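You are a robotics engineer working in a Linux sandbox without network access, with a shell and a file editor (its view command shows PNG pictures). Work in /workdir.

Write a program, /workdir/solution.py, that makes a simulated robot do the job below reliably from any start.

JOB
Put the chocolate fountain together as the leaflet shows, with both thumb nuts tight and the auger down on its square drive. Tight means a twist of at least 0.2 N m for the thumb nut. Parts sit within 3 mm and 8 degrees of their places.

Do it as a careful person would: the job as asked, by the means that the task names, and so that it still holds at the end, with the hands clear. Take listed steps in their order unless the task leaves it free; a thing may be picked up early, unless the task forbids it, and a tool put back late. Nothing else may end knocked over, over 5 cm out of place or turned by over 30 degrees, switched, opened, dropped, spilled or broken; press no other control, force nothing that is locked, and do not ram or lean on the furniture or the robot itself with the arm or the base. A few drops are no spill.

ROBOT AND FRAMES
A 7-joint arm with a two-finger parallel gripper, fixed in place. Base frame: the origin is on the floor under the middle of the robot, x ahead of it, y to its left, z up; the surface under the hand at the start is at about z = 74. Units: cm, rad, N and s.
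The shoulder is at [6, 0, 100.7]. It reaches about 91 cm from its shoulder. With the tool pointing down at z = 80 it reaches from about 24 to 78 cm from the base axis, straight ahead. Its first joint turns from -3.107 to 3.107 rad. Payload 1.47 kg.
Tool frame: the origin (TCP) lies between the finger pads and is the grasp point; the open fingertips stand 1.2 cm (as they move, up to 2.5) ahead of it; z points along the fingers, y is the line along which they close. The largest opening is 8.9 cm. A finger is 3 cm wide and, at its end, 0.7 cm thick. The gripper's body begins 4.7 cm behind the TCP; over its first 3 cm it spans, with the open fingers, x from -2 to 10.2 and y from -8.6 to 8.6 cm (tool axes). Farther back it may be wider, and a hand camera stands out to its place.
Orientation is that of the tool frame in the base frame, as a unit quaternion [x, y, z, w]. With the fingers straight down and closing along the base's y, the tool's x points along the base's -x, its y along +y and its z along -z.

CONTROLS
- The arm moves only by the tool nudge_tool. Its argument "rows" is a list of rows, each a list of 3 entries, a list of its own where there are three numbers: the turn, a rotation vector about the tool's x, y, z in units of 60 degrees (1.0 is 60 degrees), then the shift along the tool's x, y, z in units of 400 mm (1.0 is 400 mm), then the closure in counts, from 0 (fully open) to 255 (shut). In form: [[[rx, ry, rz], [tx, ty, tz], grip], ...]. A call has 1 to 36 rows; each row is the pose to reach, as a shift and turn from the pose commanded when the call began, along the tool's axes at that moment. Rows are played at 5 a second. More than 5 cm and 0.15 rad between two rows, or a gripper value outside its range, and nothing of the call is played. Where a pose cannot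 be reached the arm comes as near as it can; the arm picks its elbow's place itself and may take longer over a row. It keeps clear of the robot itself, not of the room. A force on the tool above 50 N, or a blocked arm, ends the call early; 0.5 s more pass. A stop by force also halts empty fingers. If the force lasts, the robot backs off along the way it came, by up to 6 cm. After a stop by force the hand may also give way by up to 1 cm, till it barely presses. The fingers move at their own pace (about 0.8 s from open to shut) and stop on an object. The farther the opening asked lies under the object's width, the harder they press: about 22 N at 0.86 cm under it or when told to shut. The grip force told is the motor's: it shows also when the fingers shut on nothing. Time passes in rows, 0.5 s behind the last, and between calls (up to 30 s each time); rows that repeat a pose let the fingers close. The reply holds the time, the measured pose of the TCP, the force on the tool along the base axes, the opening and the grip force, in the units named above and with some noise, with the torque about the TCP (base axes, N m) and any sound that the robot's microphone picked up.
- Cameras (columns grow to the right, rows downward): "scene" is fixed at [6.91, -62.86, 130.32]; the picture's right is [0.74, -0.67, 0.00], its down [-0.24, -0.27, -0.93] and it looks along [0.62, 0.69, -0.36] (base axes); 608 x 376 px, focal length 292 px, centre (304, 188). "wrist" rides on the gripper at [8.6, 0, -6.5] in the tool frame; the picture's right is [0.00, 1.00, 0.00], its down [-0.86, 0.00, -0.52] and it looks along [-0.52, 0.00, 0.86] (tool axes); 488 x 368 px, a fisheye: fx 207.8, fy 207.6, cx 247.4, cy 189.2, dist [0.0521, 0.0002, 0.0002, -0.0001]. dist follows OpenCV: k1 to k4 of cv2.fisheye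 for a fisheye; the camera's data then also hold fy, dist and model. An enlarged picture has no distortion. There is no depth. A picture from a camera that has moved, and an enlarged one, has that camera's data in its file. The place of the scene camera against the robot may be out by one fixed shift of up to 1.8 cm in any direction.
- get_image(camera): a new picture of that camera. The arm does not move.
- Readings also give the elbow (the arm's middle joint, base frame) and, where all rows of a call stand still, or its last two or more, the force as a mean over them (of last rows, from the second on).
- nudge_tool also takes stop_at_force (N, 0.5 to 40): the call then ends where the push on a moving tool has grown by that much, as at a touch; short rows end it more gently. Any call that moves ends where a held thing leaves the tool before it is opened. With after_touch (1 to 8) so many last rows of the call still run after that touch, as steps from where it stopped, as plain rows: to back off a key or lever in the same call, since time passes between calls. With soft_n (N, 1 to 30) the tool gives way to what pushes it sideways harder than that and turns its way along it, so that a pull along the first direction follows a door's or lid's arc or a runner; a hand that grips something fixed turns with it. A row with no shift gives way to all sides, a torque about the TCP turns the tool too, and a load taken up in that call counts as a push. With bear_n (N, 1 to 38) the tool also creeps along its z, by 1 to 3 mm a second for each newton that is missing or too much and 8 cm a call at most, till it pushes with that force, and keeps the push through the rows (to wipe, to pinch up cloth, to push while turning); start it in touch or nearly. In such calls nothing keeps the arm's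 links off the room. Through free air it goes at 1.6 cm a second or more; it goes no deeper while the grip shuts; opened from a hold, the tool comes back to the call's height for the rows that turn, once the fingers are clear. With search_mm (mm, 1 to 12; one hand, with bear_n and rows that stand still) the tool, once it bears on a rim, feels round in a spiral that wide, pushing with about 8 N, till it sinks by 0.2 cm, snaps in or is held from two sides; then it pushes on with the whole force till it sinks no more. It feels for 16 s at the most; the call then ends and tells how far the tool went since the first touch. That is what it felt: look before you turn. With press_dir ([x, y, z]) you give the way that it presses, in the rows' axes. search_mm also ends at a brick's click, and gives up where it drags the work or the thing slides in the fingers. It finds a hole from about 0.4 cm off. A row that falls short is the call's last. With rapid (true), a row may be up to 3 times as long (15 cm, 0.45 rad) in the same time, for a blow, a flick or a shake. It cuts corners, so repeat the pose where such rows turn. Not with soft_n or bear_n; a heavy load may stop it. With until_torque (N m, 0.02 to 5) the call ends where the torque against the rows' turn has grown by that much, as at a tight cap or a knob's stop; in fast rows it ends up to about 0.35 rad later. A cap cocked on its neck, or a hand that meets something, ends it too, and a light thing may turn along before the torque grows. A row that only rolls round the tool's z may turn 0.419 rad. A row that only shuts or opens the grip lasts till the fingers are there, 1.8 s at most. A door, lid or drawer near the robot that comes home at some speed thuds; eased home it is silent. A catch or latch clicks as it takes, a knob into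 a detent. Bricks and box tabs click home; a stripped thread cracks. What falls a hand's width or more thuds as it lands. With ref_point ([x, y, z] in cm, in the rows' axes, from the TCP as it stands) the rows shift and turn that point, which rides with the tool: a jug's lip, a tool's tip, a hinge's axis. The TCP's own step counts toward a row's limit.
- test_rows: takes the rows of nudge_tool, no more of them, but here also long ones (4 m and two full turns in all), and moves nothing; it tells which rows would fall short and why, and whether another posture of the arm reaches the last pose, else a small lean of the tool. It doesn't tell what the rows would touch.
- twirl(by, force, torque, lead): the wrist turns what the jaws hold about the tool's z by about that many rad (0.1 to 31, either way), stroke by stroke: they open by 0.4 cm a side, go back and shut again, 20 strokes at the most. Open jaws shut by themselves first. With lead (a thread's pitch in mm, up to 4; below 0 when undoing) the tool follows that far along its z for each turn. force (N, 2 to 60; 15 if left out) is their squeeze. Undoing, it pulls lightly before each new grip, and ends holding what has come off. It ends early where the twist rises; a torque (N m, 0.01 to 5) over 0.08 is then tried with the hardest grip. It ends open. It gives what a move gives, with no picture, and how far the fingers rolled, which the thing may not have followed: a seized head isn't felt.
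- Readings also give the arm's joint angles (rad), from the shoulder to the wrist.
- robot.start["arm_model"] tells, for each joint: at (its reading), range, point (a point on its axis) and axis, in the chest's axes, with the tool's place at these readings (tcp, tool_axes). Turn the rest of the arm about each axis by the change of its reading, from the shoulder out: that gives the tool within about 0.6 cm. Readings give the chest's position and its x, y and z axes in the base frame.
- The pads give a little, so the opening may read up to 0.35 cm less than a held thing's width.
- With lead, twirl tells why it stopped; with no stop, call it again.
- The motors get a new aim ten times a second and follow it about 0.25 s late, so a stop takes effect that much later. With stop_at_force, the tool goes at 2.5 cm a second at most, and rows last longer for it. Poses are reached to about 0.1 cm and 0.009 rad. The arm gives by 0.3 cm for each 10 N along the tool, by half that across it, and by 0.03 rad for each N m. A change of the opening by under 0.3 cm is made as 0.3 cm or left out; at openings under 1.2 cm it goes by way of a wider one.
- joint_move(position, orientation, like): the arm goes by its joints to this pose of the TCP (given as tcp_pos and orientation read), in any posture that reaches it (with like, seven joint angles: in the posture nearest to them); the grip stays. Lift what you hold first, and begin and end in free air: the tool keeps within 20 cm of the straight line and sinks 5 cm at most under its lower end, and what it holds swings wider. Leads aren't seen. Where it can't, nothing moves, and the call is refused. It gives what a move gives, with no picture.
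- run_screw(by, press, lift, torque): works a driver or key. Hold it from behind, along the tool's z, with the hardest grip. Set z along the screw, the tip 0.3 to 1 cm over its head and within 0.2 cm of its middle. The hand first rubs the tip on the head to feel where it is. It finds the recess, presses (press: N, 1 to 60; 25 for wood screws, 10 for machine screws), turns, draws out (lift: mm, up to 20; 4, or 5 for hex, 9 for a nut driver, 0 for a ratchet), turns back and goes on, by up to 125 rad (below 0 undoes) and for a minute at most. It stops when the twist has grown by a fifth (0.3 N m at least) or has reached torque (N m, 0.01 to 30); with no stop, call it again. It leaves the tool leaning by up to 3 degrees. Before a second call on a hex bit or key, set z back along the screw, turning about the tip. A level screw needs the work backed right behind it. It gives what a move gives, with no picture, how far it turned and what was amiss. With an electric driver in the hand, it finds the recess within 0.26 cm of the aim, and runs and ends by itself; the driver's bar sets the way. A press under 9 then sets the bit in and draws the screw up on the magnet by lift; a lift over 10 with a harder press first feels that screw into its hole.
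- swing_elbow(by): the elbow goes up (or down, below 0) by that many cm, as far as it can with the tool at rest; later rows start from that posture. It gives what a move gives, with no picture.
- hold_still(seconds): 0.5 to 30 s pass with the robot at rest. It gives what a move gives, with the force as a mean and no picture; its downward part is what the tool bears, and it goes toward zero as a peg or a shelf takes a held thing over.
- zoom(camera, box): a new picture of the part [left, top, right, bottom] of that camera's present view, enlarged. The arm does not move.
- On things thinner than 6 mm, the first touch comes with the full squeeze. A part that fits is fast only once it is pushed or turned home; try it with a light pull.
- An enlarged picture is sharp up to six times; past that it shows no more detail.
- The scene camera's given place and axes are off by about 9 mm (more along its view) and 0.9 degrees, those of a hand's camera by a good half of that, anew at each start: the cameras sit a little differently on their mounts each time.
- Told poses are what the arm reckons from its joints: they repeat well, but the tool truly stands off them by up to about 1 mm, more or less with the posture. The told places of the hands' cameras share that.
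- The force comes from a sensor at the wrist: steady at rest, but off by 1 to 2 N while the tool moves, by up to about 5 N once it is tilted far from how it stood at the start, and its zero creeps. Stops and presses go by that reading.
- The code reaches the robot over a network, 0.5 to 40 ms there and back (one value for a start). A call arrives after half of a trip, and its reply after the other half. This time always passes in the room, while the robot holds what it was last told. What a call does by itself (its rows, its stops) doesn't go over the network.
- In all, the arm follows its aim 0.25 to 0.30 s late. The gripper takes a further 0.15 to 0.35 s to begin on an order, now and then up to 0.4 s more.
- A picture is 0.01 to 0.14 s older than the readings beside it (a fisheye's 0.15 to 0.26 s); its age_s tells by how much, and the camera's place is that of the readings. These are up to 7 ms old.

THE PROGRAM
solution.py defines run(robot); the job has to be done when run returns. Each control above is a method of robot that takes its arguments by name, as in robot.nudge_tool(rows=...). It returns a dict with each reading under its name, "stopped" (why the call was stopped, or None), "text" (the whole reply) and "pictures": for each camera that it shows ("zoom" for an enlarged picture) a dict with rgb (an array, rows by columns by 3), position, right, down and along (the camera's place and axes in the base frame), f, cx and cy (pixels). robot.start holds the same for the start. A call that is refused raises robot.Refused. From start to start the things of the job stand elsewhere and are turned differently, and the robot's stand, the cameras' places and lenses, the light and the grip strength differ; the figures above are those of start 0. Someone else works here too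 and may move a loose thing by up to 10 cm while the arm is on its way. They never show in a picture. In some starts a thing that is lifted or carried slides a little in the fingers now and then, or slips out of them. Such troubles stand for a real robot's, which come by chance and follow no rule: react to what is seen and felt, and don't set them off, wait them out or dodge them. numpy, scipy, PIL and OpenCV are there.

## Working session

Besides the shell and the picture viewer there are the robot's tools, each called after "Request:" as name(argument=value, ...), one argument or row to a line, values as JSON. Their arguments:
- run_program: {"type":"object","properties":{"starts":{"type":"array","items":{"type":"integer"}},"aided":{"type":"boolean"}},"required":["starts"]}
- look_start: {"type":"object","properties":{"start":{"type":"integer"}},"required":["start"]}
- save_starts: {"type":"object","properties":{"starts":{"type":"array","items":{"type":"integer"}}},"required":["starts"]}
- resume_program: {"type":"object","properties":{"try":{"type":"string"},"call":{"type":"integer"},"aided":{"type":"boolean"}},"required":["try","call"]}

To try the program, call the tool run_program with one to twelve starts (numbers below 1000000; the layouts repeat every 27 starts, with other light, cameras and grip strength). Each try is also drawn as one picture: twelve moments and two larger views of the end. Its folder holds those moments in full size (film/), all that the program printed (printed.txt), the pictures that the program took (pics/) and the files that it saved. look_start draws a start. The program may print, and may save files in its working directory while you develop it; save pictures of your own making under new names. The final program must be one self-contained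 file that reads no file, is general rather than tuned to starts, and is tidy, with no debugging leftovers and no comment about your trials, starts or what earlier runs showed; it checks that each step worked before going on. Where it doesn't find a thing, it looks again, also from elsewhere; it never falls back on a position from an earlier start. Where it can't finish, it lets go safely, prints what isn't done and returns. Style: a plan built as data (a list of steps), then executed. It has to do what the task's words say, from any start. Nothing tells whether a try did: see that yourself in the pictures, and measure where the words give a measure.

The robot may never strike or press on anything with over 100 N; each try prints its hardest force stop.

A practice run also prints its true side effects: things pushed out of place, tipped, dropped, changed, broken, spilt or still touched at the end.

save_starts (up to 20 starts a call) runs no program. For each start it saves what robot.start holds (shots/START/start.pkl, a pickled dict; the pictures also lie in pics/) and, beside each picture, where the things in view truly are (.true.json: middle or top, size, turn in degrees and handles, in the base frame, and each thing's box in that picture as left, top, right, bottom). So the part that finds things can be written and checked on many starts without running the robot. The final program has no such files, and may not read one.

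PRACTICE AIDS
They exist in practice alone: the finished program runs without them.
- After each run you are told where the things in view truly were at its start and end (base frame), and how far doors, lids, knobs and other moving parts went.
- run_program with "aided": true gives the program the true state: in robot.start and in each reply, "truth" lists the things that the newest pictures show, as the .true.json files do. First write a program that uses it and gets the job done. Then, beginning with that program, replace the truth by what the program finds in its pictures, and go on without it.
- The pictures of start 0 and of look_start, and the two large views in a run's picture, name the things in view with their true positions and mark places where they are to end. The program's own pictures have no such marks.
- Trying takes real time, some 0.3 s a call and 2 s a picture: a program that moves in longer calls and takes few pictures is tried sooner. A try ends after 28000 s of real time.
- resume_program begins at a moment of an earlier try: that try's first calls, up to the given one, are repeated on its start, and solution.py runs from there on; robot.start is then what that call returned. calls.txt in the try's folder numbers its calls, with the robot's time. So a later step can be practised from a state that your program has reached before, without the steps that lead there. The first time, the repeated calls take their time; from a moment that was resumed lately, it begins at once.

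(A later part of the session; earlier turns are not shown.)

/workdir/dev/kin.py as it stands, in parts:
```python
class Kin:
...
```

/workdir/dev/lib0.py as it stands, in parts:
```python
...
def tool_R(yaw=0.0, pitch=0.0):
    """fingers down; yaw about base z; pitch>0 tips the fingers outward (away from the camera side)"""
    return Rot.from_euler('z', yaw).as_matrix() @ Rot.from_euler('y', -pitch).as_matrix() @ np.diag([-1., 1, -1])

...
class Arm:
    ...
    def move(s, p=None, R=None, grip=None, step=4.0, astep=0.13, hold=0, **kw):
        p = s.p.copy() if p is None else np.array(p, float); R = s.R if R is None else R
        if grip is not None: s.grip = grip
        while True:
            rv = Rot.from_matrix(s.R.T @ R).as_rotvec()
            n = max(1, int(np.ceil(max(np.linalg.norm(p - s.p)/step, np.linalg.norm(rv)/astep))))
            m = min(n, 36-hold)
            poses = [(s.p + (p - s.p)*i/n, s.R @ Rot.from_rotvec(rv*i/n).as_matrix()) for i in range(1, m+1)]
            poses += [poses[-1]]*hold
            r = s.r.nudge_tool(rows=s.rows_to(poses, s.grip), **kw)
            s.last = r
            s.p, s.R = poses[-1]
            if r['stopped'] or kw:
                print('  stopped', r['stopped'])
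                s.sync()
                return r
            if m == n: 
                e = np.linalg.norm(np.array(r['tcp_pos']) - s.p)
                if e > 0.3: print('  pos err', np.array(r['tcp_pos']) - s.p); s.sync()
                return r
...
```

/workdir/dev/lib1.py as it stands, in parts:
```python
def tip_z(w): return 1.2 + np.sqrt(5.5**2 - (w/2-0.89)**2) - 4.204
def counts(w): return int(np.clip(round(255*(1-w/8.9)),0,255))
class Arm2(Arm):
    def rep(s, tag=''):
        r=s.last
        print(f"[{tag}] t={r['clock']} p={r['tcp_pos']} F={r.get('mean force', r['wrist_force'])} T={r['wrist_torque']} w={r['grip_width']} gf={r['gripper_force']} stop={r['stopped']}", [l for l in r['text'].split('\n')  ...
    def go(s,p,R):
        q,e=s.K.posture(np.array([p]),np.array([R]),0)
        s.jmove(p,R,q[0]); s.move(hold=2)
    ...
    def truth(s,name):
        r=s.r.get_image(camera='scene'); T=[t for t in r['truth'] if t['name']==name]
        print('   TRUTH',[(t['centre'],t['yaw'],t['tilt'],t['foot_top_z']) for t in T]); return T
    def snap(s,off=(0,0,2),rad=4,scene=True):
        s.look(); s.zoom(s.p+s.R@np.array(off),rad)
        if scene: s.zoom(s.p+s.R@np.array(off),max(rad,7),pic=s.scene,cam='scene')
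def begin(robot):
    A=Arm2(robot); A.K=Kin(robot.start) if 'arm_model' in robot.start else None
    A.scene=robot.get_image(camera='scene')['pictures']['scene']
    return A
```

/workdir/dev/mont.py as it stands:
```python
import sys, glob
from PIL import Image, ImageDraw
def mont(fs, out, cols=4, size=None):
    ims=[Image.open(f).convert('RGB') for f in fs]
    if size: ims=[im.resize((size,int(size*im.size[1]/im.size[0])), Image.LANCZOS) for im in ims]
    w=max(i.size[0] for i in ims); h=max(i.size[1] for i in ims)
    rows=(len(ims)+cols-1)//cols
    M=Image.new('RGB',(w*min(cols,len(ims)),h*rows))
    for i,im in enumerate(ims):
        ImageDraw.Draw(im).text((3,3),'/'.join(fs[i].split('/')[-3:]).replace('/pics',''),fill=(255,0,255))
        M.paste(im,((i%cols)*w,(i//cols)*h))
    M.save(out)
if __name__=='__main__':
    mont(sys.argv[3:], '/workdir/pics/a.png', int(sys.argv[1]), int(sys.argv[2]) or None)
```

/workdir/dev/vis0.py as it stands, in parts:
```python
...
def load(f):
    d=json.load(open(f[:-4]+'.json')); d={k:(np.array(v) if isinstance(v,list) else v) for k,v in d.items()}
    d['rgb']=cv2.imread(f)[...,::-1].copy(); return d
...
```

View /workdir/pics/a.png

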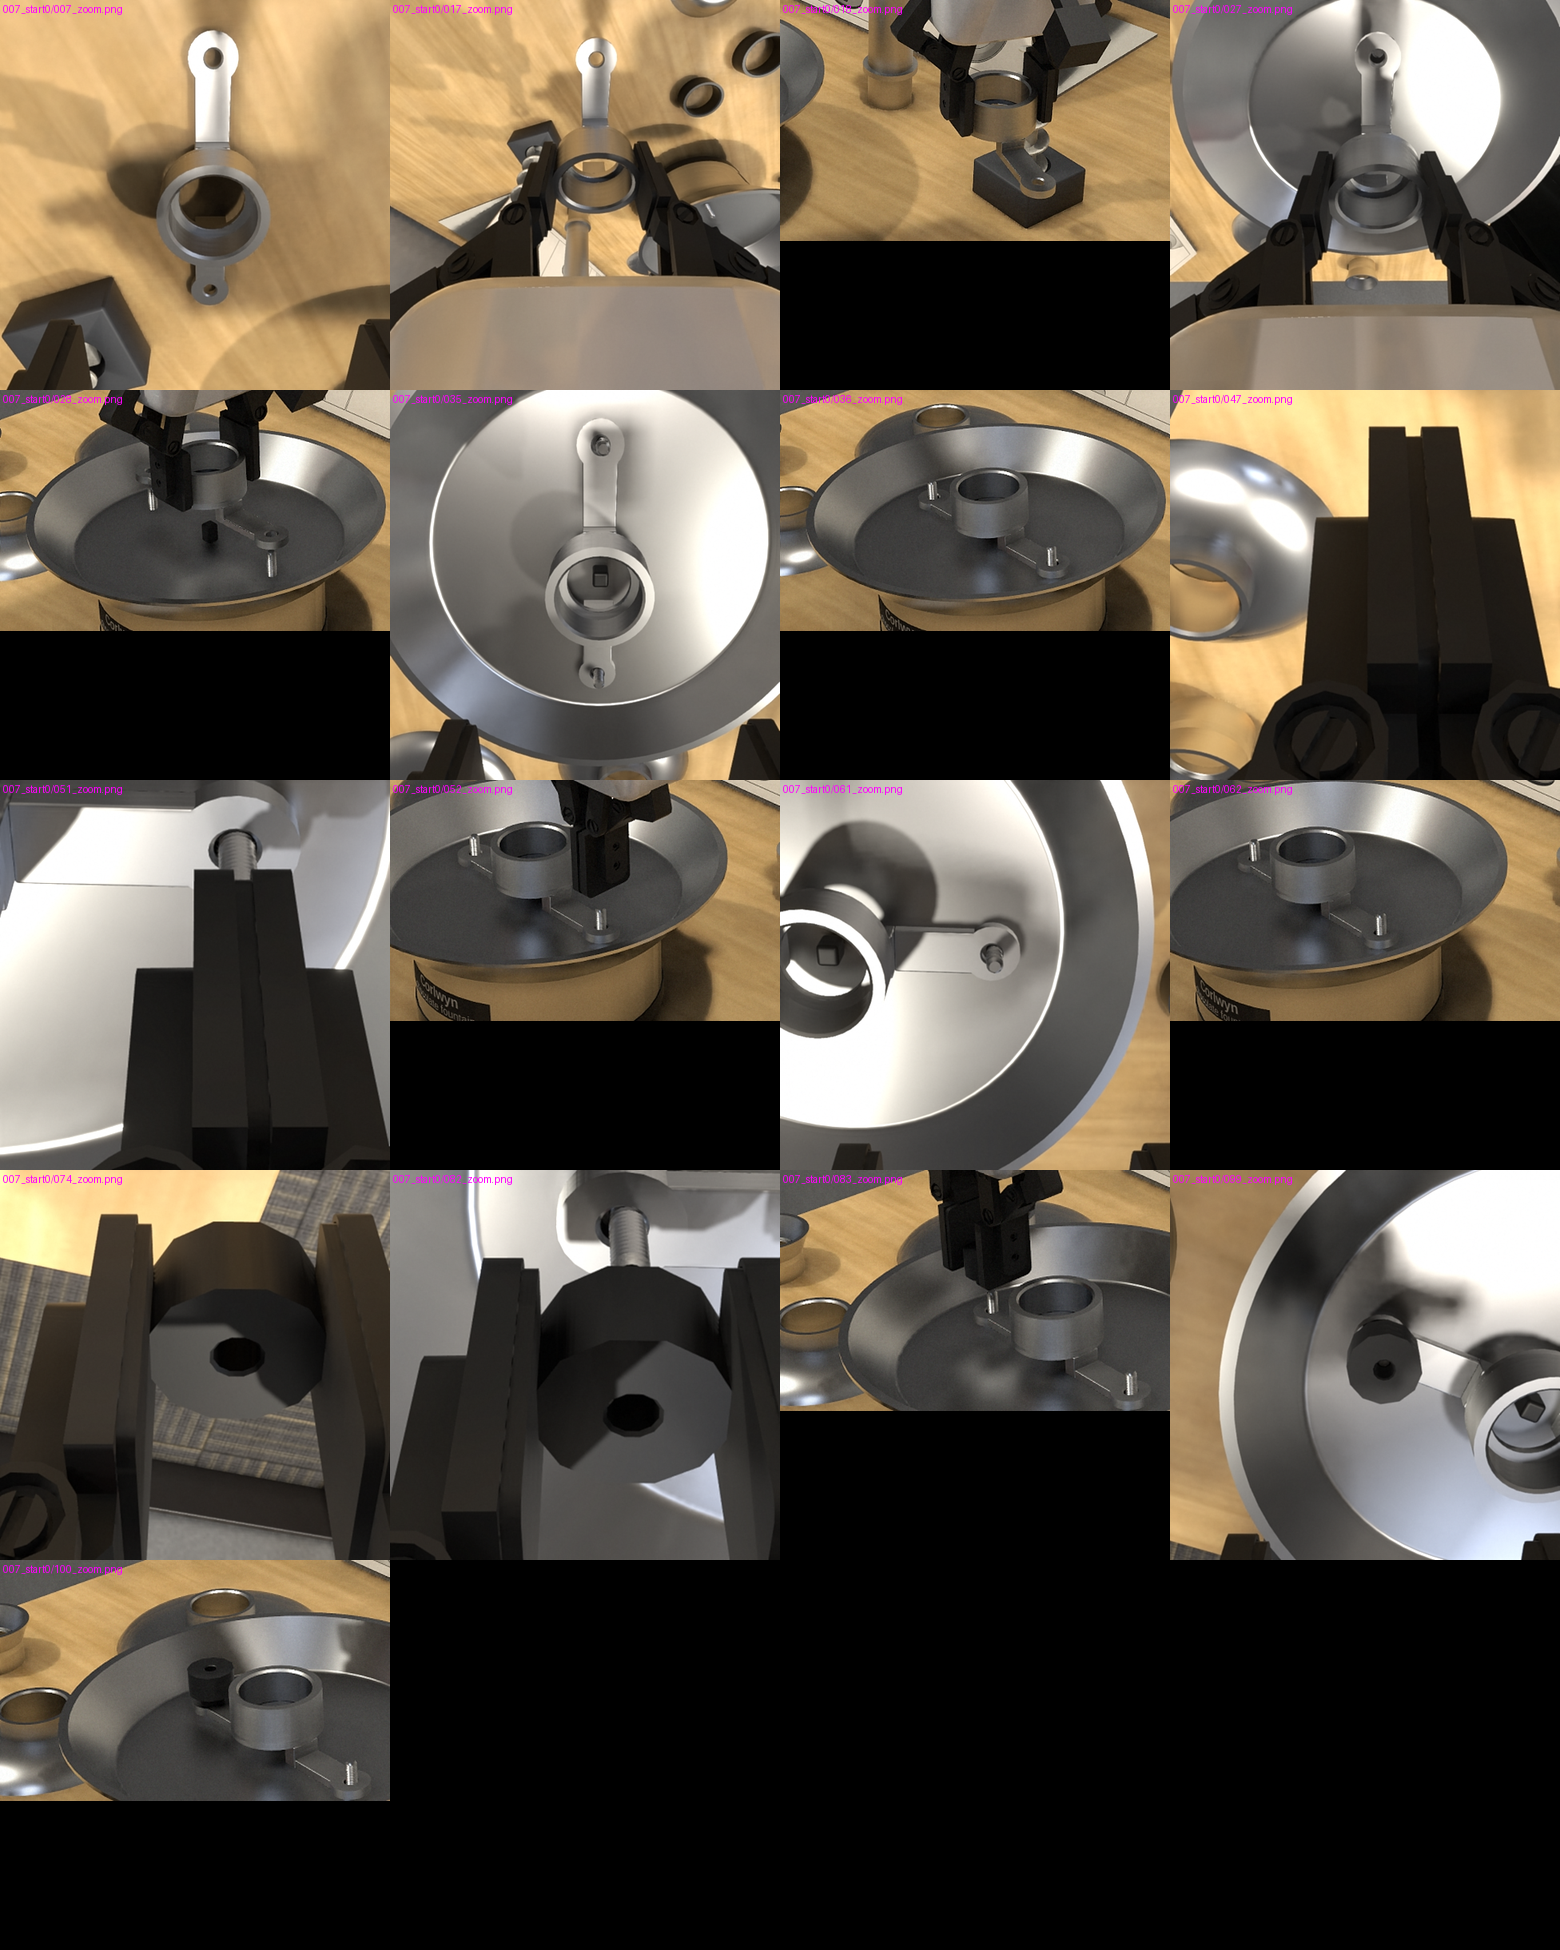

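```bash
cd /workdir; cat > dev/e2.py <<'E'
def run(robot):
    A=begin(robot); K=A.K
    def err(tag):
        r=A.last; q=np.array(r['joint angles'])
        print(tag,'t',r['clock'],'dp',(np.array(r['tcp_pos'])-A.p).round(2),'dr',(1000*Rot.from_matrix(A.R.T@Rot.from_quat(r['orientation']).as_matrix()).as_rotvec()).round(0),'q',(q*1000).round().astype(int))
    for pitch in (0,0.75):
        A.go([50,-8,100],tool_R(0.7,pitch)); err('go')
        for i in range(3): A.last=robot.hold_still(seconds=1.0); err('hold')
        for i in range(2): A.move(hold=3); err('same')
        for i in range(5): A.move(A.p+[0.04,0,0],hold=3); err('+x')
        for i in range(5): A.move(A.p-[0.04,0,0],hold=3); err('-x')
        for i in range(4): A.move(A.p+[0,0.04,0],hold=3); err('+y')
        for i in range(4): A.move(A.p-[0,0.04,0],hold=3); err('-y')
        for i in range(3): A.move(A.p-[0,0,1],step=.25); err('-z')
        A.move(A.p-[0,0,1],step=.25,stop_at_force=4); err('-z guarded')
        A.move(A.p+[0,0,4]); err('+z')
E
sed -i "s/if r\['stopped'\] or kw:/if r['stopped']:/" dev/lib0.py
cat dev/lib0.py dev/kin.py dev/lib1.py dev/e2.py > solution.py
```

```text
(no output)
```

Request:
run_program(
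  starts=[0],
)

```text
start 0: the program ran to its end; ended at 85 s after 61 calls; force stops 0; side effects: none; picture: runs/008_start0/film.png
truly, at the start (base frame, cm): fountain base middle [52.8, 9.6, 78.9], turned -85.0 degrees; column bracket middle [61.2, -14.8, 75.8], turned -114.0 degrees; white auger middle [71.5, -9.5, 84.5], turned -95.0 degrees; steel column middle [73.6, 7.9, 82.5], turned -155.0 degrees; large tier middle [65.0, 35.0, 75.4], turned -79.0 degrees; black spacer middle [49.5, -7.9, 74.9], turned -74.0 degrees; medium tier middle [48.6, 30.3, 75.4], turned -86.0 degrees; black spacer middle [42.8, -10.6, 74.9], turned -78.0 degrees; small tier middle [46.3, -20.8, 75.4], turned -69.0 degrees; steel crown middle [51.4, 42.6, 75.5], turned -74.0 degrees; thumb nut middle [36.7, 34.1, 75.0], turned -175.0 degrees; thumb nut middle [37.6, 14.2, 75.0], turned 159.0 degrees; silver trophy middle [53.5, -30.0, 78.4], turned -85.0 degrees; auger holder middle [71.5, -9.5, 75.5], turned -95.0 degrees
truly, at the end (base frame, cm): fountain base middle [52.8, 9.6, 78.9], turned -85.0 degrees; column bracket middle [61.2, -14.8, 75.8], turned -114.0 degrees; white auger middle [71.5, -9.5, 84.5], turned -95.0 degrees; steel column middle [73.6, 7.9, 82.5], turned -155.0 degrees; large tier middle [65.0, 35.0, 75.4], turned -79.0 degrees; black spacer middle [49.5, -7.9, 74.9], turned -74.0 degrees; medium tier middle [48.6, 30.3, 75.4], turned -86.0 degrees; black spacer middle [42.8, -10.6, 74.9], turned -78.0 degrees; small tier middle [46.3, -20.8, 75.4], turned -69.0 degrees; steel crown middle [51.4, 42.6, 75.5], turned -74.0 degrees; thumb nut middle [36.7, 34.1, 75.0], turned -175.0 degrees; thumb nut middle [37.6,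 14.2, 75.0], turned 159.0 degrees; silver trophy middle [53.5, -30.0, 78.4], turned -85.0 degrees; auger holder middle [71.5, -9.5, 75.5], turned -95.0 degrees
-211 2433  857  840 1484]
hold t 49.1 dp [-0.01 -0.01  0.04] dr [ 3. -1. -1.] q [-206 -307 -211 2433  857  840 1484]
hold t 50.6 dp [-0.01 -0.01  0.03] dr [ 3. -1. -1.] q [-206 -307 -211 2433  857  840 1484]
hold t 52.1 dp [-0.01 -0.01  0.04] dr [ 3. -1. -1.] q [-206 -307 -211 2433  857  840 1484]
same t 53.5 dp [-0.01 -0.01  0.04] dr [ 3. -1. -1.] q [-206 -307 -211 2433  857  840 1484]
same t 54.8 dp [-0.01 -0.01  0.04] dr [ 3. -1. -1.] q [-206 -307 -211 2433  857  840 1484]
+x t 56.1 dp [-0.05 -0.01  0.04] dr [ 3. -1. -1.] q [-206 -307 -211 2433  857  840 1484]
+x t 57.5 dp [0.07 0.   0.04] dr [ 3. -1. -1.] q [-206 -302 -209 2429  859  838 1484]
+x t 58.8 dp [0.03 0.   0.04] dr [ 3. -1. -1.] q [-206 -302 -209 2429  859  838 1484]
+x t 60.2 dp [-0.01  0.    0.04] dr [ 3. -1. -1.] q [-206 -302 -209 2429  859  838 1484]
+x t 61.5 dp [-0.05  0.    0.04] dr [ 3. -1. -1.] q [-206 -302 -209 2429  859  838 1484]
-x t 62.9 dp [-0.01  0.    0.04] dr [ 3. -1. -1.] q [-206 -302 -209 2429  859  838 1484]
-x t 64.2 dp [0.03 0.   0.04] dr [ 3. -1. -1.] q [-206 -302 -209 2429  859  838 1484]
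-x t 65.5 dp [0.07 0.   0.04] dr [ 3. -1. -1.] q [-206 -302 -209 2429  859  838 1484]
-x t 66.9 dp [-0.02 -0.01  0.04] dr [ 3. -1. -1.] q [-206 -307 -211 2433  857  840 1484]
-x t 68.2 dp [ 0.02 -0.01  0.04] dr [ 3. -1. -1.] q [-206 -307 -211 2433  857  840 1482]
+y t 69.6 dp [ 0.02 -0.05  0.03] dr [ 3. -1. -1.] q [-206 -307 -211 2433  857  840 1484]
+y t 70.9 dp [0.01 0.06 0.05] dr [ 3. -1. -1.] q [-206 -309 -208 2436  859  836 1485]
+y t 72.3 dp [0.01 0.02 0.04] dr [ 3. -1. -1.] q [-206 -309 -208 2436  859  836 1485]
+y t 73.6 dp [ 0.01 -0.02  0.04] dr [ 3. -1. -1.] q [-206 -309 -208 2436  859  836 1485]
-y t 75.0 dp [0.01 0.02 0.04] dr [ 3. -1. -1.] q [-206 -309 -208 2436  859  836 1485]
-y t 76.3 dp [0.01 0.06 0.04] dr [ 3. -1. -1.] q [-206 -309 -208 2436  859  836 1485]
-y t 77.6 dp [ 0.01 -0.04  0.04] dr [ 3. -1. -1.] q [-208 -307 -211 2433  857  840 1482]
-y t 79.0 dp [0.   0.01 0.04] dr [ 3. -1. -1.] q [-208 -307 -211 2433  857  840 1482]
-z t 80.3 dp [-0.03 -0.02 -0.07] dr [ 1.  0. -0.] q [-201 -291 -215 2449  881  819 1452]
-z t 81.7 dp [0.01 0.   0.  ] dr [ 1.  0. -0.] q [-195 -276 -218 2459  904  803 1424]
-z t 83.0 dp [-0.01  0.01 -0.02] dr [ 1.  0. -0.] q [-188 -260 -220 2471  929  785 1393]
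-z guarded t 84.3 dp [0.01 0.03 0.  ] dr [-0. -3. -1.] q [-183 -243 -223 2480  955  770 1361]
+z t 85.1 dp [0.03 0.   0.03] dr [ 3. -1. -1.] q [-208 -307 -209 2433  857  836 1484]
```

```bash
cd /workdir; cat $(ls -d runs/*_start0 | tail -1)/printed.txt
```

```text
go t 7.2 dp [0.   0.01 0.04] dr [ 3. -1. -0.] q [ -42  -99 -131 2054  -16 1182 2274]
hold t 8.7 dp [0.   0.01 0.04] dr [ 3. -1. -0.] q [ -42  -99 -131 2054  -16 1182 2274]
hold t 10.2 dp [0.   0.01 0.04] dr [ 3. -1. -0.] q [ -42  -99 -131 2054  -16 1182 2274]
hold t 11.7 dp [0.   0.01 0.04] dr [ 3. -1. -0.] q [ -42  -99 -131 2054  -16 1182 2274]
same t 13.1 dp [0.   0.01 0.04] dr [ 3. -1. -0.] q [ -42  -99 -131 2054  -16 1182 2274]
same t 14.4 dp [0.   0.01 0.04] dr [ 3. -1. -0.] q [ -42  -99 -131 2054  -16 1182 2274]
+x t 15.8 dp [-0.04  0.01  0.04] dr [ 3. -1. -0.] q [ -42  -99 -131 2054  -16 1182 2274]
+x t 17.1 dp [-0.03 -0.07  0.02] dr [ 3. -1. -0.] q [ -44  -96 -133 2051  -16 1182 2272]
+x t 18.4 dp [0.01 0.02 0.03] dr [ 3. -1. -0.] q [ -42  -94 -131 2049  -14 1182 2274]
+x t 19.8 dp [-0.03  0.02  0.03] dr [ 3. -1. -0.] q [ -42  -94 -131 2049  -14 1182 2274]
+x t 21.1 dp [-0.01 -0.05  0.02] dr [ 3. -1. -0.] q [ -42  -91 -131 2047  -14 1182 2274]
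-x t 22.5 dp [ 0.03 -0.05  0.02] dr [ 3. -1. -0.] q [ -42  -91 -131 2047  -14 1182 2274]
-x t 23.8 dp [-0.01  0.01  0.  ] dr [ 3. -1. -0.] q [ -42  -94 -131 2049  -14 1182 2274]
-x t 25.2 dp [0.03 0.01 0.  ] dr [ 3. -1. -0.] q [ -42  -94 -131 2049  -14 1182 2274]
-x t 26.5 dp [ 0.02 -0.06  0.03] dr [ 3. -1. -0.] q [ -44  -96 -133 2051  -16 1182 2274]
-x t 27.8 dp [-0.02  0.02  0.04] dr [ 3. -1. -0.] q [ -42  -99 -131 2054  -16 1182 2274]
+y t 29.2 dp [-0.02 -0.02  0.04] dr [ 3. -1. -0.] q [ -42  -99 -131 2054  -16 1182 2274]
+y t 30.5 dp [0.03 0.01 0.03] dr [ 3. -1. -0.] q [ -42  -98 -131 2053  -16 1182 2276]
+y t 31.9 dp [ 0.03 -0.03  0.03] dr [ 3. -1. -0.] q [ -42  -98 -131 2053  -16 1182 2276]
+y t 33.2 dp [-0.02  0.    0.  ] dr [ 3. -1. -0.] q [ -42  -99 -129 2056  -16 1182 2278]
-y t 34.6 dp [-0.02  0.04  0.  ] dr [ 3. -1. -0.] q [ -42  -99 -129 2056  -16 1182 2278]
-y t 35.9 dp [0.05 0.   0.02] dr [ 3. -1. -0.] q [ -42  -98 -129 2053  -16 1182 2276]
-y t 37.2 dp [-0.03 -0.04  0.01] dr [ 3. -1. -0.] q [ -42  -99 -131 2054  -16 1182 2274]
-y t 38.6 dp [-0.03  0.01  0.01] dr [ 3. -1. -0.] q [ -42  -99 -131 2054  -16 1182 2274]
-z t 39.9 dp [ 0.    0.01 -0.04] dr [ 3. -1. -0.] q [ -44  -91 -131 2077  -14 1152 2274]
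-z t 41.3 dp [-0.01  0.03  0.  ] dr [ 3. -1. -0.] q [ -44  -86 -131 2098  -14 1124 2274]
-z t 42.6 dp [ 0.    0.01 -0.1 ] dr [ 3. -1. -0.] q [ -44  -77 -131 2121  -12 1094 2272]
-z guarded t 44.0 dp [0.   0.02 0.01] dr [ 3. -1. -0.] q [ -45  -68 -131 2138  -12 1066 2272]
+z t 44.7 dp [-0.07 -0.01 -0.09] dr [ 3. -1. -0.] q [ -45  -99 -129 2058  -16 1178 2274]
go t 47.6 dp [ 0.   -0.01  0.03] dr [ 3. -1. -1.] q [-206 -307 -211 2433  857  840 1484]
hold t 49.1 dp [-0.01 -0.01  0.04] dr [ 3. -1. -1.] q [-206 -307 -211 2433  857  840 1484]
hold t 50.6 dp [-0.01 -0.01  0.03] dr [ 3. -1. -1.] q [-206 -307 -211 2433  857  840 1484]
hold t 52.1 dp [-0.01 -0.01  0.04] dr [ 3. -1. -1.] q [-206 -307 -211 2433  857  840 1484]
same t 53.5 dp [-0.01 -0.01  0.04] dr [ 3. -1. -1.] q [-206 -307 -211 2433  857  840 1484]
same t 54.8 dp [-0.01 -0.01  0.04] dr [ 3. -1. -1.] q [-206 -307 -211 2433  857  840 1484]
+x t 56.1 dp [-0.05 -0.01  0.04] dr [ 3. -1. -1.] q [-206 -307 -211 2433  857  840 1484]
+x t 57.5 dp [0.07 0.   0.04] dr [ 3. -1. -1.] q [-206 -302 -209 2429  859  838 1484]
+x t 58.8 dp [0.03 0.   0.04] dr [ 3. -1. -1.] q [-206 -302 -209 2429  859  838 1484]
+x t 60.2 dp [-0.01  0.    0.04] dr [ 3. -1. -1.] q [-206 -302 -209 2429  859  838 1484]
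+x t 61.5 dp [-0.05  0.    0.04] dr [ 3. -1. -1.] q [-206 -302 -209 2429  859  838 1484]
-x t 62.9 dp [-0.01  0.    0.04] dr [ 3. -1. -1.] q [-206 -302 -209 2429  859  838 1484]
-x t 64.2 dp [0.03 0.   0.04] dr [ 3. -1. -1.] q [-206 -302 -209 2429  859  838 1484]
-x t 65.5 dp [0.07 0.   0.04] dr [ 3. -1. -1.] q [-206 -302 -209 2429  859  838 1484]
-x t 66.9 dp [-0.02 -0.01  0.04] dr [ 3. -1. -1.] q [-206 -307 -211 2433  857  840 1484]
-x t 68.2 dp [ 0.02 -0.01  0.04] dr [ 3. -1. -1.] q [-206 -307 -211 2433  857  840 1482]
+y t 69.6 dp [ 0.02 -0.05  0.03] dr [ 3. -1. -1.] q [-206 -307 -211 2433  857  840 1484]
+y t 70.9 dp [0.01 0.06 0.05] dr [ 3. -1. -1.] q [-206 -309 -208 2436  859  836 1485]
+y t 72.3 dp [0.01 0.02 0.04] dr [ 3. -1. -1.] q [-206 -309 -208 2436  859  836 1485]
+y t 73.6 dp [ 0.01 -0.02  0.04] dr [ 3. -1. -1.] q [-206 -309 -208 2436  859  836 1485]
-y t 75.0 dp [0.01 0.02 0.04] dr [ 3. -1. -1.] q [-206 -309 -208 2436  859  836 1485]
-y t 76.3 dp [0.01 0.06 0.04] dr [ 3. -1. -1.] q [-206 -309 -208 2436  859  836 1485]
-y t 77.6 dp [ 0.01 -0.04  0.04] dr [ 3. -1. -1.] q [-208 -307 -211 2433  857  840 1482]
-y t 79.0 dp [0.   0.01 0.04] dr [ 3. -1. -1.] q [-208 -307 -211 2433  857  840 1482]
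-z t 80.3 dp [-0.03 -0.02 -0.07] dr [ 1.  0. -0.] q [-201 -291 -215 2449  881  819 1452]
-z t 81.7 dp [0.01 0.   0.  ] dr [ 1.  0. -0.] q [-195 -276 -218 2459  904  803 1424]
-z t 83.0 dp [-0.01  0.01 -0.02] dr [ 1.  0. -0.] q [-188 -260 -220 2471  929  785 1393]
-z guarded t 84.3 dp [0.01 0.03 0.  ] dr [-0. -3. -1.] q [-183 -243 -223 2480  955  770 1361]
+z t 85.1 dp [0.03 0.   0.03] dr [ 3. -1. -1.] q [-208 -307 -209 2433  857  836 1484]
```

```bash
cd /workdir; tail -3 runs/007_start0/calls.txt; cat > dev/e3.py <<'E'
def grasp(c,zc,w,yaw,pitch,h):
    R=tool_R(yaw,pitch); hd=np.array([np.cos(yaw),np.sin(yaw),0])
    return np.array([c[0],c[1],zc])-h*hd-R@[1.5,0,tip_z(w)],R
def run(robot):
    A=begin(robot); A.K=Kin.__new__(Kin); A.K.__dict__=KD
    B=np.array([52.7,9.68]); by=np.radians(-87); up=np.array([0,0,1.]); rad=np.radians
    def guarded(p,f=4,step=.4):
        A.move(p,step=step,stop_at_force=f); A.rep('guard'); print('    left',(np.array(A.last['tcp_pos'])-p).round(2))
    def pick(c,zc,w,yaw,pitch,h,lift,name):
        p,R=grasp(c,zc,w,yaw,pitch,h)
        A.move([A.p[0],A.p[1],max(A.p[2],108)]); A.go([p[0],p[1],108],R); A.move(p+up*8,grip=counts(w+2),hold=3); A.snap((5,0,7),4,False)
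        guarded(p); A.move(grip=255,hold=7); A.rep('shut'); A.move(p+up*3,step=.5); A.move(p+up*lift,hold=3); A.rep('lift'); A.truth(name)
    # auger
    c=(71.5,-9.5); pick(c,92.2,1.3,rad(30),rad(25),.8,13,'white auger'); A.snap((6,0,16),5)
    p,R=grasp(B,81.4+17.6,1.3,rad(30+8),rad(25),.8)
    A.move(p+up*6,R,hold=3); A.snap((7,0,17),4); guarded(p+up*1.5); guarded(p-up*.2,2,.2); A.truth('white auger'); A.snap((7,0,17),3)
    A.move(grip=counts(4),hold=6); A.move(A.p+up*8,hold=2); A.truth('white auger'); A.snap((5,0,9),4)
    # column
    pick((73.6,7.9),87,3.8,rad(40),rad(30),.8,31,'steel column'); A.snap((7,0,13),5)
    p,R=grasp(B,82.7+13,3.8,rad(50),rad(30),.8)
    A.move([p[0],p[1],A.p[2]],R,hold=3); A.snap((7,0,15),4); guarded(p+up*3); guarded(p-up*.3,4,.2); A.truth('steel column')
    A.move(grip=counts(6),hold=6); A.move(A.p+up*10,hold=2); A.truth('steel column'); A.truth('white auger'); A.snap((5,0,8),4)
    z=86.1
    for name,c,zc,H,yaw in (('large tier',(65,35),1.72,2.8,60),('black spacer',(49.55,-7.9),.15,1.8,30),('medium tier',(48.55,30.3),1.72,2.8,105),('black spacer',(42.8,-10.6),.15,1.8,35),('small tier',(46.3,-20.8),1.72,2.8,35),('steel crown',(51.4,42.65),1.7,3,100)):
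        w=5.8 if 'crown' in name else 4.7
        pick(c,74+zc,w,rad(yaw),rad(45),.45,30,name); A.snap((2,0,2),7 if 'tier' in name else 4,False)
        p,R=grasp(B,z+zc,w,rad(55),rad(45),.45)
        A.move([p[0],p[1],A.p[2]],R,hold=3); A.snap((4,0,4),5,False); guarded(p-up*.3,4); A.truth(name); A.snap((0,0,-2),10)
        A.move(grip=counts(w+2),hold=6); A.truth(name); A.move(A.p-np.array([np.cos(rad(55)),np.sin(rad(55)),-1])*5); z+=H
    A.snap((8,0,8),12)
E
python3 - <<'E'
import sys,pickle; sys.path.insert(0,'/workdir/dev')
from lib0 import *
exec(open('/workdir/dev/kin.py').read())
K=Kin(pickle.load(open('/workdir/shots/0/start.pkl','rb')))
open('/workdir/dev/kd.py','w').write('KD={'+','.join(f'"{k}":np.array({v.tolist()})' for k,v in K.__dict__.items())+'}\n')
E
cat dev/lib0.py dev/kin.py dev/lib1.py dev/kd.py dev/e3.py > solution.py
```

```text
85 252.6 s zoom
86 252.6 s zoom
87 252.6 s get_image
```

Request:
resume_program(
  try="007_start0",
  call=87,
  aided=true,
)

```text
start 0: the program ran to its end; ended at 496 s after 209 calls; force stops 4, the hardest at 193 N; side effects: none; picture: runs/009_start0/film.png
truly, at the start (base frame, cm): fountain base middle [52.8, 9.6, 78.9], turned -85.0 degrees; column bracket middle [61.2, -14.8, 75.8], turned -114.0 degrees; white auger middle [71.5, -9.5, 84.5], turned -95.0 degrees; steel column middle [73.6, 7.9, 82.5], turned -155.0 degrees; large tier middle [65.0, 35.0, 75.4], turned -79.0 degrees; black spacer middle [49.5, -7.9, 74.9], turned -74.0 degrees; medium tier middle [48.6, 30.3, 75.4], turned -86.0 degrees; black spacer middle [42.8, -10.6, 74.9], turned -78.0 degrees; small tier middle [46.3, -20.8, 75.4], turned -69.0 degrees; steel crown middle [51.4, 42.6, 75.5], turned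 -74.0 degrees; thumb nut middle [36.7, 34.1, 75.0], turned -175.0 degrees; thumb nut middle [37.6, 14.2, 75.0], turned 159.0 degrees; silver trophy middle [53.5, -30.0, 78.4], turned -85.0 degrees; auger holder middle [71.5, -9.5, 75.5], turned -95.0 degrees
truly, at the end (base frame, cm): fountain base middle [52.6, 10.4, 78.9], turned -87.0 degrees; column bracket middle [52.6, 10.5, 83.2], turned -87.0 degrees; steel column middle [52.6, 10.5, 91.5], turned -146.0 degrees; large tier middle [52.6, 10.4, 88.0], turned -89.0 degrees; black spacer middle [52.6, 10.4, 90.3], turned -50.0 degrees; medium tier middle [48.6, 30.3, 75.4], turned -86.0 degrees; black spacer middle [52.9, 9.4, 99.8], turned -34.0 degrees; small tier middle [52.9, 9.6, 102.4], turned -50.0 degrees; steel crown middle [52.8, 9.8, 105.3], turned -122.0 degrees; thumb nut middle [37.6, 14.2, 75.0], turned 159.0 degrees
 w=6.67 gf=0.0 stop=None ['stops so far: 4, the hardest at 193 N']
    left [-0.05 -0.01  0.03]
[shut] t=455.5 p=[45.47, -21.39, 78.45] F=[-0.31, 0.22, 1.92] T=[-0.12, -0.09, 0.01] w=4.51 gf=21.3 stop=None ['stops so far: 4, the hardest at 193 N']
[lift] t=459.8 p=[45.42, -21.37, 108.38] F=[-0.58, 0.07, -0.08] T=[-0.01, 0.01, 0.0] w=4.51 gf=21.3 stop=None ['stops so far: 4, the hardest at 193 N']
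   TRUTH [([46.2, -20.8, 105.3], -70.0, 0, [103.9, 106.8])]
  stopped stopped in row 10: the force on the tool changed by as much as was asked; the commanded pose now lies on the row's line, as far along as the tool got
[guard] t=465.1 p=[52.17, 8.88, 105.53] F=[0.1, -0.5, 0.9] T=[0.01, -0.06, -0.01] w=4.51 gf=21.2 stop=stopped in row 10: the force on the tool changed by as much as was asked; the commanded pose now lies on the row's line, as far along as the tool got ['stops so far: 4, the hardest at 193 N', "stopped in row 10: the force on the tool changed by as much as was asked; the commanded pose now lies on the row's line, as far along as the tool got"]
    left [0.05 0.03 6.12]
   TRUTH [([52.7, 9.7, 102.5], -50.0, 0, [101.0, 103.9])]
   TRUTH [([52.9, 9.9, 102.4], -50.0, 10, [100.0, 104.8])]
[guard] t=481.1 p=[51.55, 41.75, 78.27] F=[-0.5, -1.0, 0.0] T=[0.09, -0.04, -0.06] w=7.85 gf=0.0 stop=None ['stops so far: 4, the hardest at 193 N']
    left [-0.   -0.03  0.01]
[shut] t=483.8 p=[51.58, 41.72, 78.31] F=[-0.74, -1.2, 1.62] T=[0.11, 0.02, -0.08] w=5.59 gf=21.8 stop=None ['stops so far: 4, the hardest at 193 N']
[lift] t=488.1 p=[51.52, 41.79, 108.26] F=[-0.82, -0.96, -0.03] T=[0.1, -0.05, -0.08] w=5.59 gf=22.0 stop=None ['stops so far: 4, the hardest at 193 N']
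   TRUTH [([51.4, 42.7, 105.5], -76.0, 0, [103.9, 107.0])]
  stopped stopped in row 3: the force on the tool changed by as much as was asked; the commanded pose now lies on the row's line, as far along as the tool got
[guard] t=492.2 p=[52.28, 8.95, 108.13] F=[-0.3, -0.5, 1.1] T=[-0.01, 0.0, 0.01] w=5.59 gf=21.8 stop=stopped in row 3: the force on the tool changed by as much as was asked; the commanded pose now lies on the row's line, as far along as the tool got ['stops so far: 4, the hardest at 193 N', "stopped in row 3: the force on the tool changed by as much as was asked; the commanded pose now lies on the row's line, as far along as the tool got"]
    left [ 0.09 -0.    6.07]
   TRUTH [([52.8, 9.7, 105.3], -122.0, 1, [103.8, 106.9])]
   TRUTH [([52.8, 9.8, 105.3], -122.0, 2, [103.7, 106.9])]
```

```bash
cd /workdir; sed -e "s/\['stops so far.*//" -e 's/stop=stopped in row.*/STOP/' runs/009_start0/printed.txt | grep -v '^  stopped' | head -75; ls runs/009_start0/pics/*zoom.png | wc -l
```

```text
[guard] t=265.5 p=[71.07, -9.74, 95.06] F=[0.1, 0.1, 0.2] T=[-0.03, 0.04, 0.0] w=3.29 gf=0.1 stop=None 
    left [-0.    0.01 -0.03]
[shut] t=268.3 p=[71.07, -9.74, 95.05] F=[-0.03, -0.07, 0.24] T=[-0.02, 0.01, 0.0] w=1.27 gf=21.8 stop=None 
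[lift] t=271.8 p=[71.03, -9.76, 108.09] F=[-0.05, 0.0, 0.09] T=[0.01, 0.03, 0.0] w=1.27 gf=22.4 stop=None 
   TRUTH [([71.5, -9.5, 97.5], -95.0, 0, [87.6, 107.4])]
[guard] t=277.4 p=[52.32, 9.35, 103.33] F=[0.2, -0.2, -0.4] T=[0.03, 0.03, 0.02] w=1.27 gf=21.7 stop=None 
    left [ 0.01 -0.03 -0.06]
[guard] t=280.0 p=[52.35, 9.36, 101.88] F=[0.4, -0.5, 0.4] T=[0.07, 0.02, 0.03] w=1.27 gf=22.2 STOP
    left [ 0.04 -0.02  0.19]
   TRUTH [([52.8, 9.6, 91.3], -88.0, 0, [81.4, 101.2])]
   TRUTH [([52.8, 9.6, 91.3], -88.0, 0, [81.4, 101.2])]
[guard] t=294.0 p=[73.07, 7.44, 89.81] F=[0.1, -0.2, 0.1] T=[0.01, 0.04, 0.02] w=5.76 gf=0.2 stop=None 
    left [ 0.01 -0.01 -0.02]
[shut] t=296.8 p=[73.06, 7.44, 89.81] F=[-0.04, -0.28, 0.21] T=[-0.02, 0.02, 0.01] w=3.67 gf=21.6 stop=None 
[lift] t=301.0 p=[73.1, 7.44, 120.79] F=[-0.24, -0.23, -0.88] T=[0.0, 0.04, 0.02] w=3.67 gf=21.8 stop=None 
   TRUTH [([73.6, 7.9, 113.5], -155.0, 0, [105.0, 122.0])]
[guard] t=314.4 p=[52.24, 9.13, 101.57] F=[0.3, -0.4, -1.2] T=[0.01, 0.06, 0.04] w=3.67 gf=21.4 stop=None 
    left [-0.01 -0.01  0.04]
[guard] t=318.3 p=[52.29, 9.13, 98.84] F=[0.1, -0.2, 0.1] T=[0.06, 0.02, 0.02] w=3.67 gf=21.8 STOP
    left [ 0.04 -0.01  0.61]
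   TRUTH [([52.8, 9.6, 91.5], -145.0, 0, [83.0, 100.0])]
   TRUTH [([52.8, 9.6, 91.5], -145.0, 0, [83.0, 100.0])]
   TRUTH [([52.8, 9.6, 91.3], -88.0, 0, [81.4, 101.2])]
[guard] t=334.1 p=[64.5, 34.09, 78.36] F=[-0.4, -0.4, 0.5] T=[0.0, 0.0, -0.01] w=6.72 gf=0.0 stop=None 
    left [ 0.01 -0.03 -0.05]
[shut] t=336.9 p=[64.5, 34.13, 78.38] F=[-0.28, -0.4, 0.48] T=[0.0, -0.07, 0.01] w=4.56 gf=21.0 stop=None 
[lift] t=341.1 p=[64.48, 34.21, 108.42] F=[-0.42, -0.46, -0.67] T=[-0.01, 0.0, -0.02] w=4.51 gf=20.5 stop=None 
   TRUTH [([65.0, 35.1, 105.4], -81.0, 1, [103.8, 107.0])]
[guard] t=354.3 p=[52.15, 8.83, 90.99] F=[-0.5, -0.3, -0.8] T=[-0.03, 0.0, -0.02] w=4.49 gf=20.4 STOP
    left [ 0.03 -0.02  0.78]
   TRUTH [([52.7, 9.6, 88.0], -87.0, 0, [86.6, 89.5])]
   TRUTH [([52.7, 9.6, 88.0], -88.0, 0, [86.6, 89.4])]
[guard] t=368.6 p=[48.7, -8.39, 76.82] F=[-0.5, 0.1, 0.4] T=[-0.05, 0.0, -0.03] w=6.72 gf=0.1 stop=None 
    left [ 0.03  0.02 -0.02]
[shut] t=371.3 p=[48.7, -8.39, 76.84] F=[-0.39, -0.12, 0.54] T=[-0.03, 0.02, 0.01] w=4.51 gf=22.1 stop=None 
[lift] t=375.6 p=[48.66, -8.43, 106.81] F=[-0.48, 0.01, 0.58] T=[-0.03, -0.02, -0.03] w=4.51 gf=22.2 stop=None 
   TRUTH [([49.5, -8.0, 104.9], -75.0, 0, [104.0, 105.8]), ([42.8, -10.6, 74.9], -78.0, 0, [74.0, 75.8])]
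[guard] t=386.8 p=[52.18, 8.84, 92.23] F=[-0.2, -0.4, 0.9] T=[-0.01, -0.01, 0.0] w=4.51 gf=21.1 STOP
    left [ 0.06 -0.01  0.79]
   TRUTH [([52.7, 9.6, 90.3], -50.0, 0, [89.4, 91.2]), ([42.8, -10.6, 74.9], -78.0, 0, [74.0, 75.8])]
   TRUTH [([52.7, 9.6, 90.3], -51.0, 0, [89.4, 91.2]), ([42.8, -10.6, 74.9], -78.0, 0, [74.0, 75.8])]
  pos err [-0.05  0.7   0.49]
[guard] t=398.9 p=[48.76, 30.09, 86.63] F=[-0.5, -1.0, 0.1] T=[0.1, -0.04, -0.09] w=6.65 gf=0.0 STOP
    left [-0.05  0.77  8.22]
[shut] t=402.0 p=[48.77, 30.12, 86.65] F=[-0.6, -1.09, -0.08] T=[0.16, -0.04, -0.09] w=0.0 gf=16.1 stop=None 
  pos err [0.41 0.63 2.08]
  pos err [ 1.22 -3.25 -2.27]
[lift] t=407.3 p=[50.03, 26.07, 106.14] F=[-0.71, -1.1, 0.21] T=[0.14, -0.06, -0.1] w=0.0 gf=15.9 stop=None 
   TRUTH [([48.6, 30.3, 75.4], -86.0, 0, [74.0, 76.8])]
[guard] t=412.7 p=[52.15, 8.84, 102.75] F=[-0.4, -0.7, 1.5] T=[-0.03, -0.04, -0.04] w=0.0 gf=16.4 STOP
    left [ 0.03 -0.01  7.94]
   TRUTH [([48.6, 30.3, 75.4], -86.0, 0, [74.0, 76.8])]
   TRUTH [([48.6, 30.3, 75.4], -86.0, 0, [74.0, 76.8])]
[guard] t=426.8 p=[41.96, -11.17, 76.84] F=[-0.5, 0.2, 0.5] T=[-0.06, 0.0, -0.04] w=6.67 gf=0.0 stop=None 
    left [-0.01  0.01  0.  ]
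[shut] t=429.3 p=[41.96, -11.17, 76.84] F=[-0.34, -0.14, 0.37] T=[-0.03, 0.01, -0.01] w=4.56 gf=21.9 stop=None 
[lift] t=433.6 p=[41.97, -11.13, 106.83] F=[-0.35, -0.02, 0.38] T=[-0.01, 0.01, -0.01] w=4.56 gf=21.9 stop=None 
   TRUTH [([52.6, 10.4, 90.3], -50.0, 0, [89.4, 91.2]), ([42.8, -10.6, 104.9], -78.0, 0, [104.0, 105.8])]
[guard] t=439.1 p=[52.14, 8.85, 102.83] F=[-0.3, -0.5, 0.7] T=[0.02, 0.03, 0.02] w=4.56 gf=22.0 STOP
    left [0.02 0.   6.79]
   TRUTH [([52.6, 10.4, 90.3], -50.0, 0, [89.4, 91.2]), ([52.7, 9.7, 100.9], -58.0, 1, [100.0, 101.8])]
   TRUTH [([52.6, 10.4, 90.3], -50.0, 0, [89.4, 91.2]), ([52.9, 9.4, 99.8], -35.0, 49, [96.8, 102.7])]
[guard] t=452.8 p=[45.42, -21.39, 78.44] F=[-0.1, -0.3, 0.2] T=[0.01, 0.02, 0.02] w=6.67 gf=0.0 stop=None 
    left [-0.05 -0.01  0.03]
[shut] t=455.5 p=[45.47, -21.39, 78.45] F=[-0.31, 0.22, 1.92] T=[-0.12, -0.09, 0.01] w=4.51 gf=21.3 stop=None 
[lift] t=459.8 p=[45.42, -21.37, 108.38] F=[-0.58, 0.07, -0.08] T=[-0.01, 0.01, 0.0] w=4.51 gf=21.3 stop=None 
   TRUTH [([46.2, -20.8, 105.3], -70.0, 0, [103.9, 106.8])]
[guard] t=465.1 p=[52.17, 8.88, 105.53] F=[0.1, -0.5, 0.9] T=[0.01, -0.06, -0.01] w=4.51 gf=21.2 STOP
    left [0.05 0.03 6.12]
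   TRUTH [([52.7, 9.7, 102.5], -50.0, 0, [101.0, 103.9])]
   TRUTH [([52.9, 9.9, 102.4], -50.0, 10, [100.0, 104.8])]
[guard] t=481.1 p=[51.55, 41.75, 78.27] F=[-0.5, -1.0, 0.0] T=[0.09, -0.04, -0.06] w=7.85 gf=0.0 stop=None 
    left [-0.   -0.03  0.01]
[shut] t=483.8 p=[51.58, 41.72, 78.31] F=[-0.74, -1.2, 1.62] T=[0.11, 0.02, -0.08] w=5.59 gf=21.8 stop=None 
[lift] t=488.1 p=[51.52, 41.79, 108.26] F=[-0.82, -0.96, -0.03] T=[0.1, -0.05, -0.08] w=5.59 gf=22.0 stop=None 
48
```

```bash
cd /workdir; F=($(ls runs/009_start0/pics/*zoom.png)); echo ${F[@]##*/}; python3 dev/mont.py 6 325 ${F[@]:0:24}
```

```text
111_zoom.png 119_zoom.png 120_zoom.png 123_zoom.png 124_zoom.png 129_zoom.png 130_zoom.png 135_zoom.png 136_zoom.png 142_zoom.png 150_zoom.png 151_zoom.png 154_zoom.png 155_zoom.png 166_zoom.png 167_zoom.png 173_zoom.png 181_zoom.png 184_zoom.png 189_zoom.png 190_zoom.png 199_zoom.png 207_zoom.png 210_zoom.png 215_zoom.png 216_zoom.png 225_zoom.png 232_zoom.png 235_zoom.png 239_zoom.png 240_zoom.png 249_zoom.png 256_zoom.png 259_zoom.png 263_zoom.png 264_zoom.png 273_zoom.png 280_zoom.png 283_zoom.png 287_zoom.png 288_zoom.png 297_zoom.png 304_zoom.png 307_zoom.png 311_zoom.png 312_zoom.png 317_zoom.png 318_zoom.png
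```

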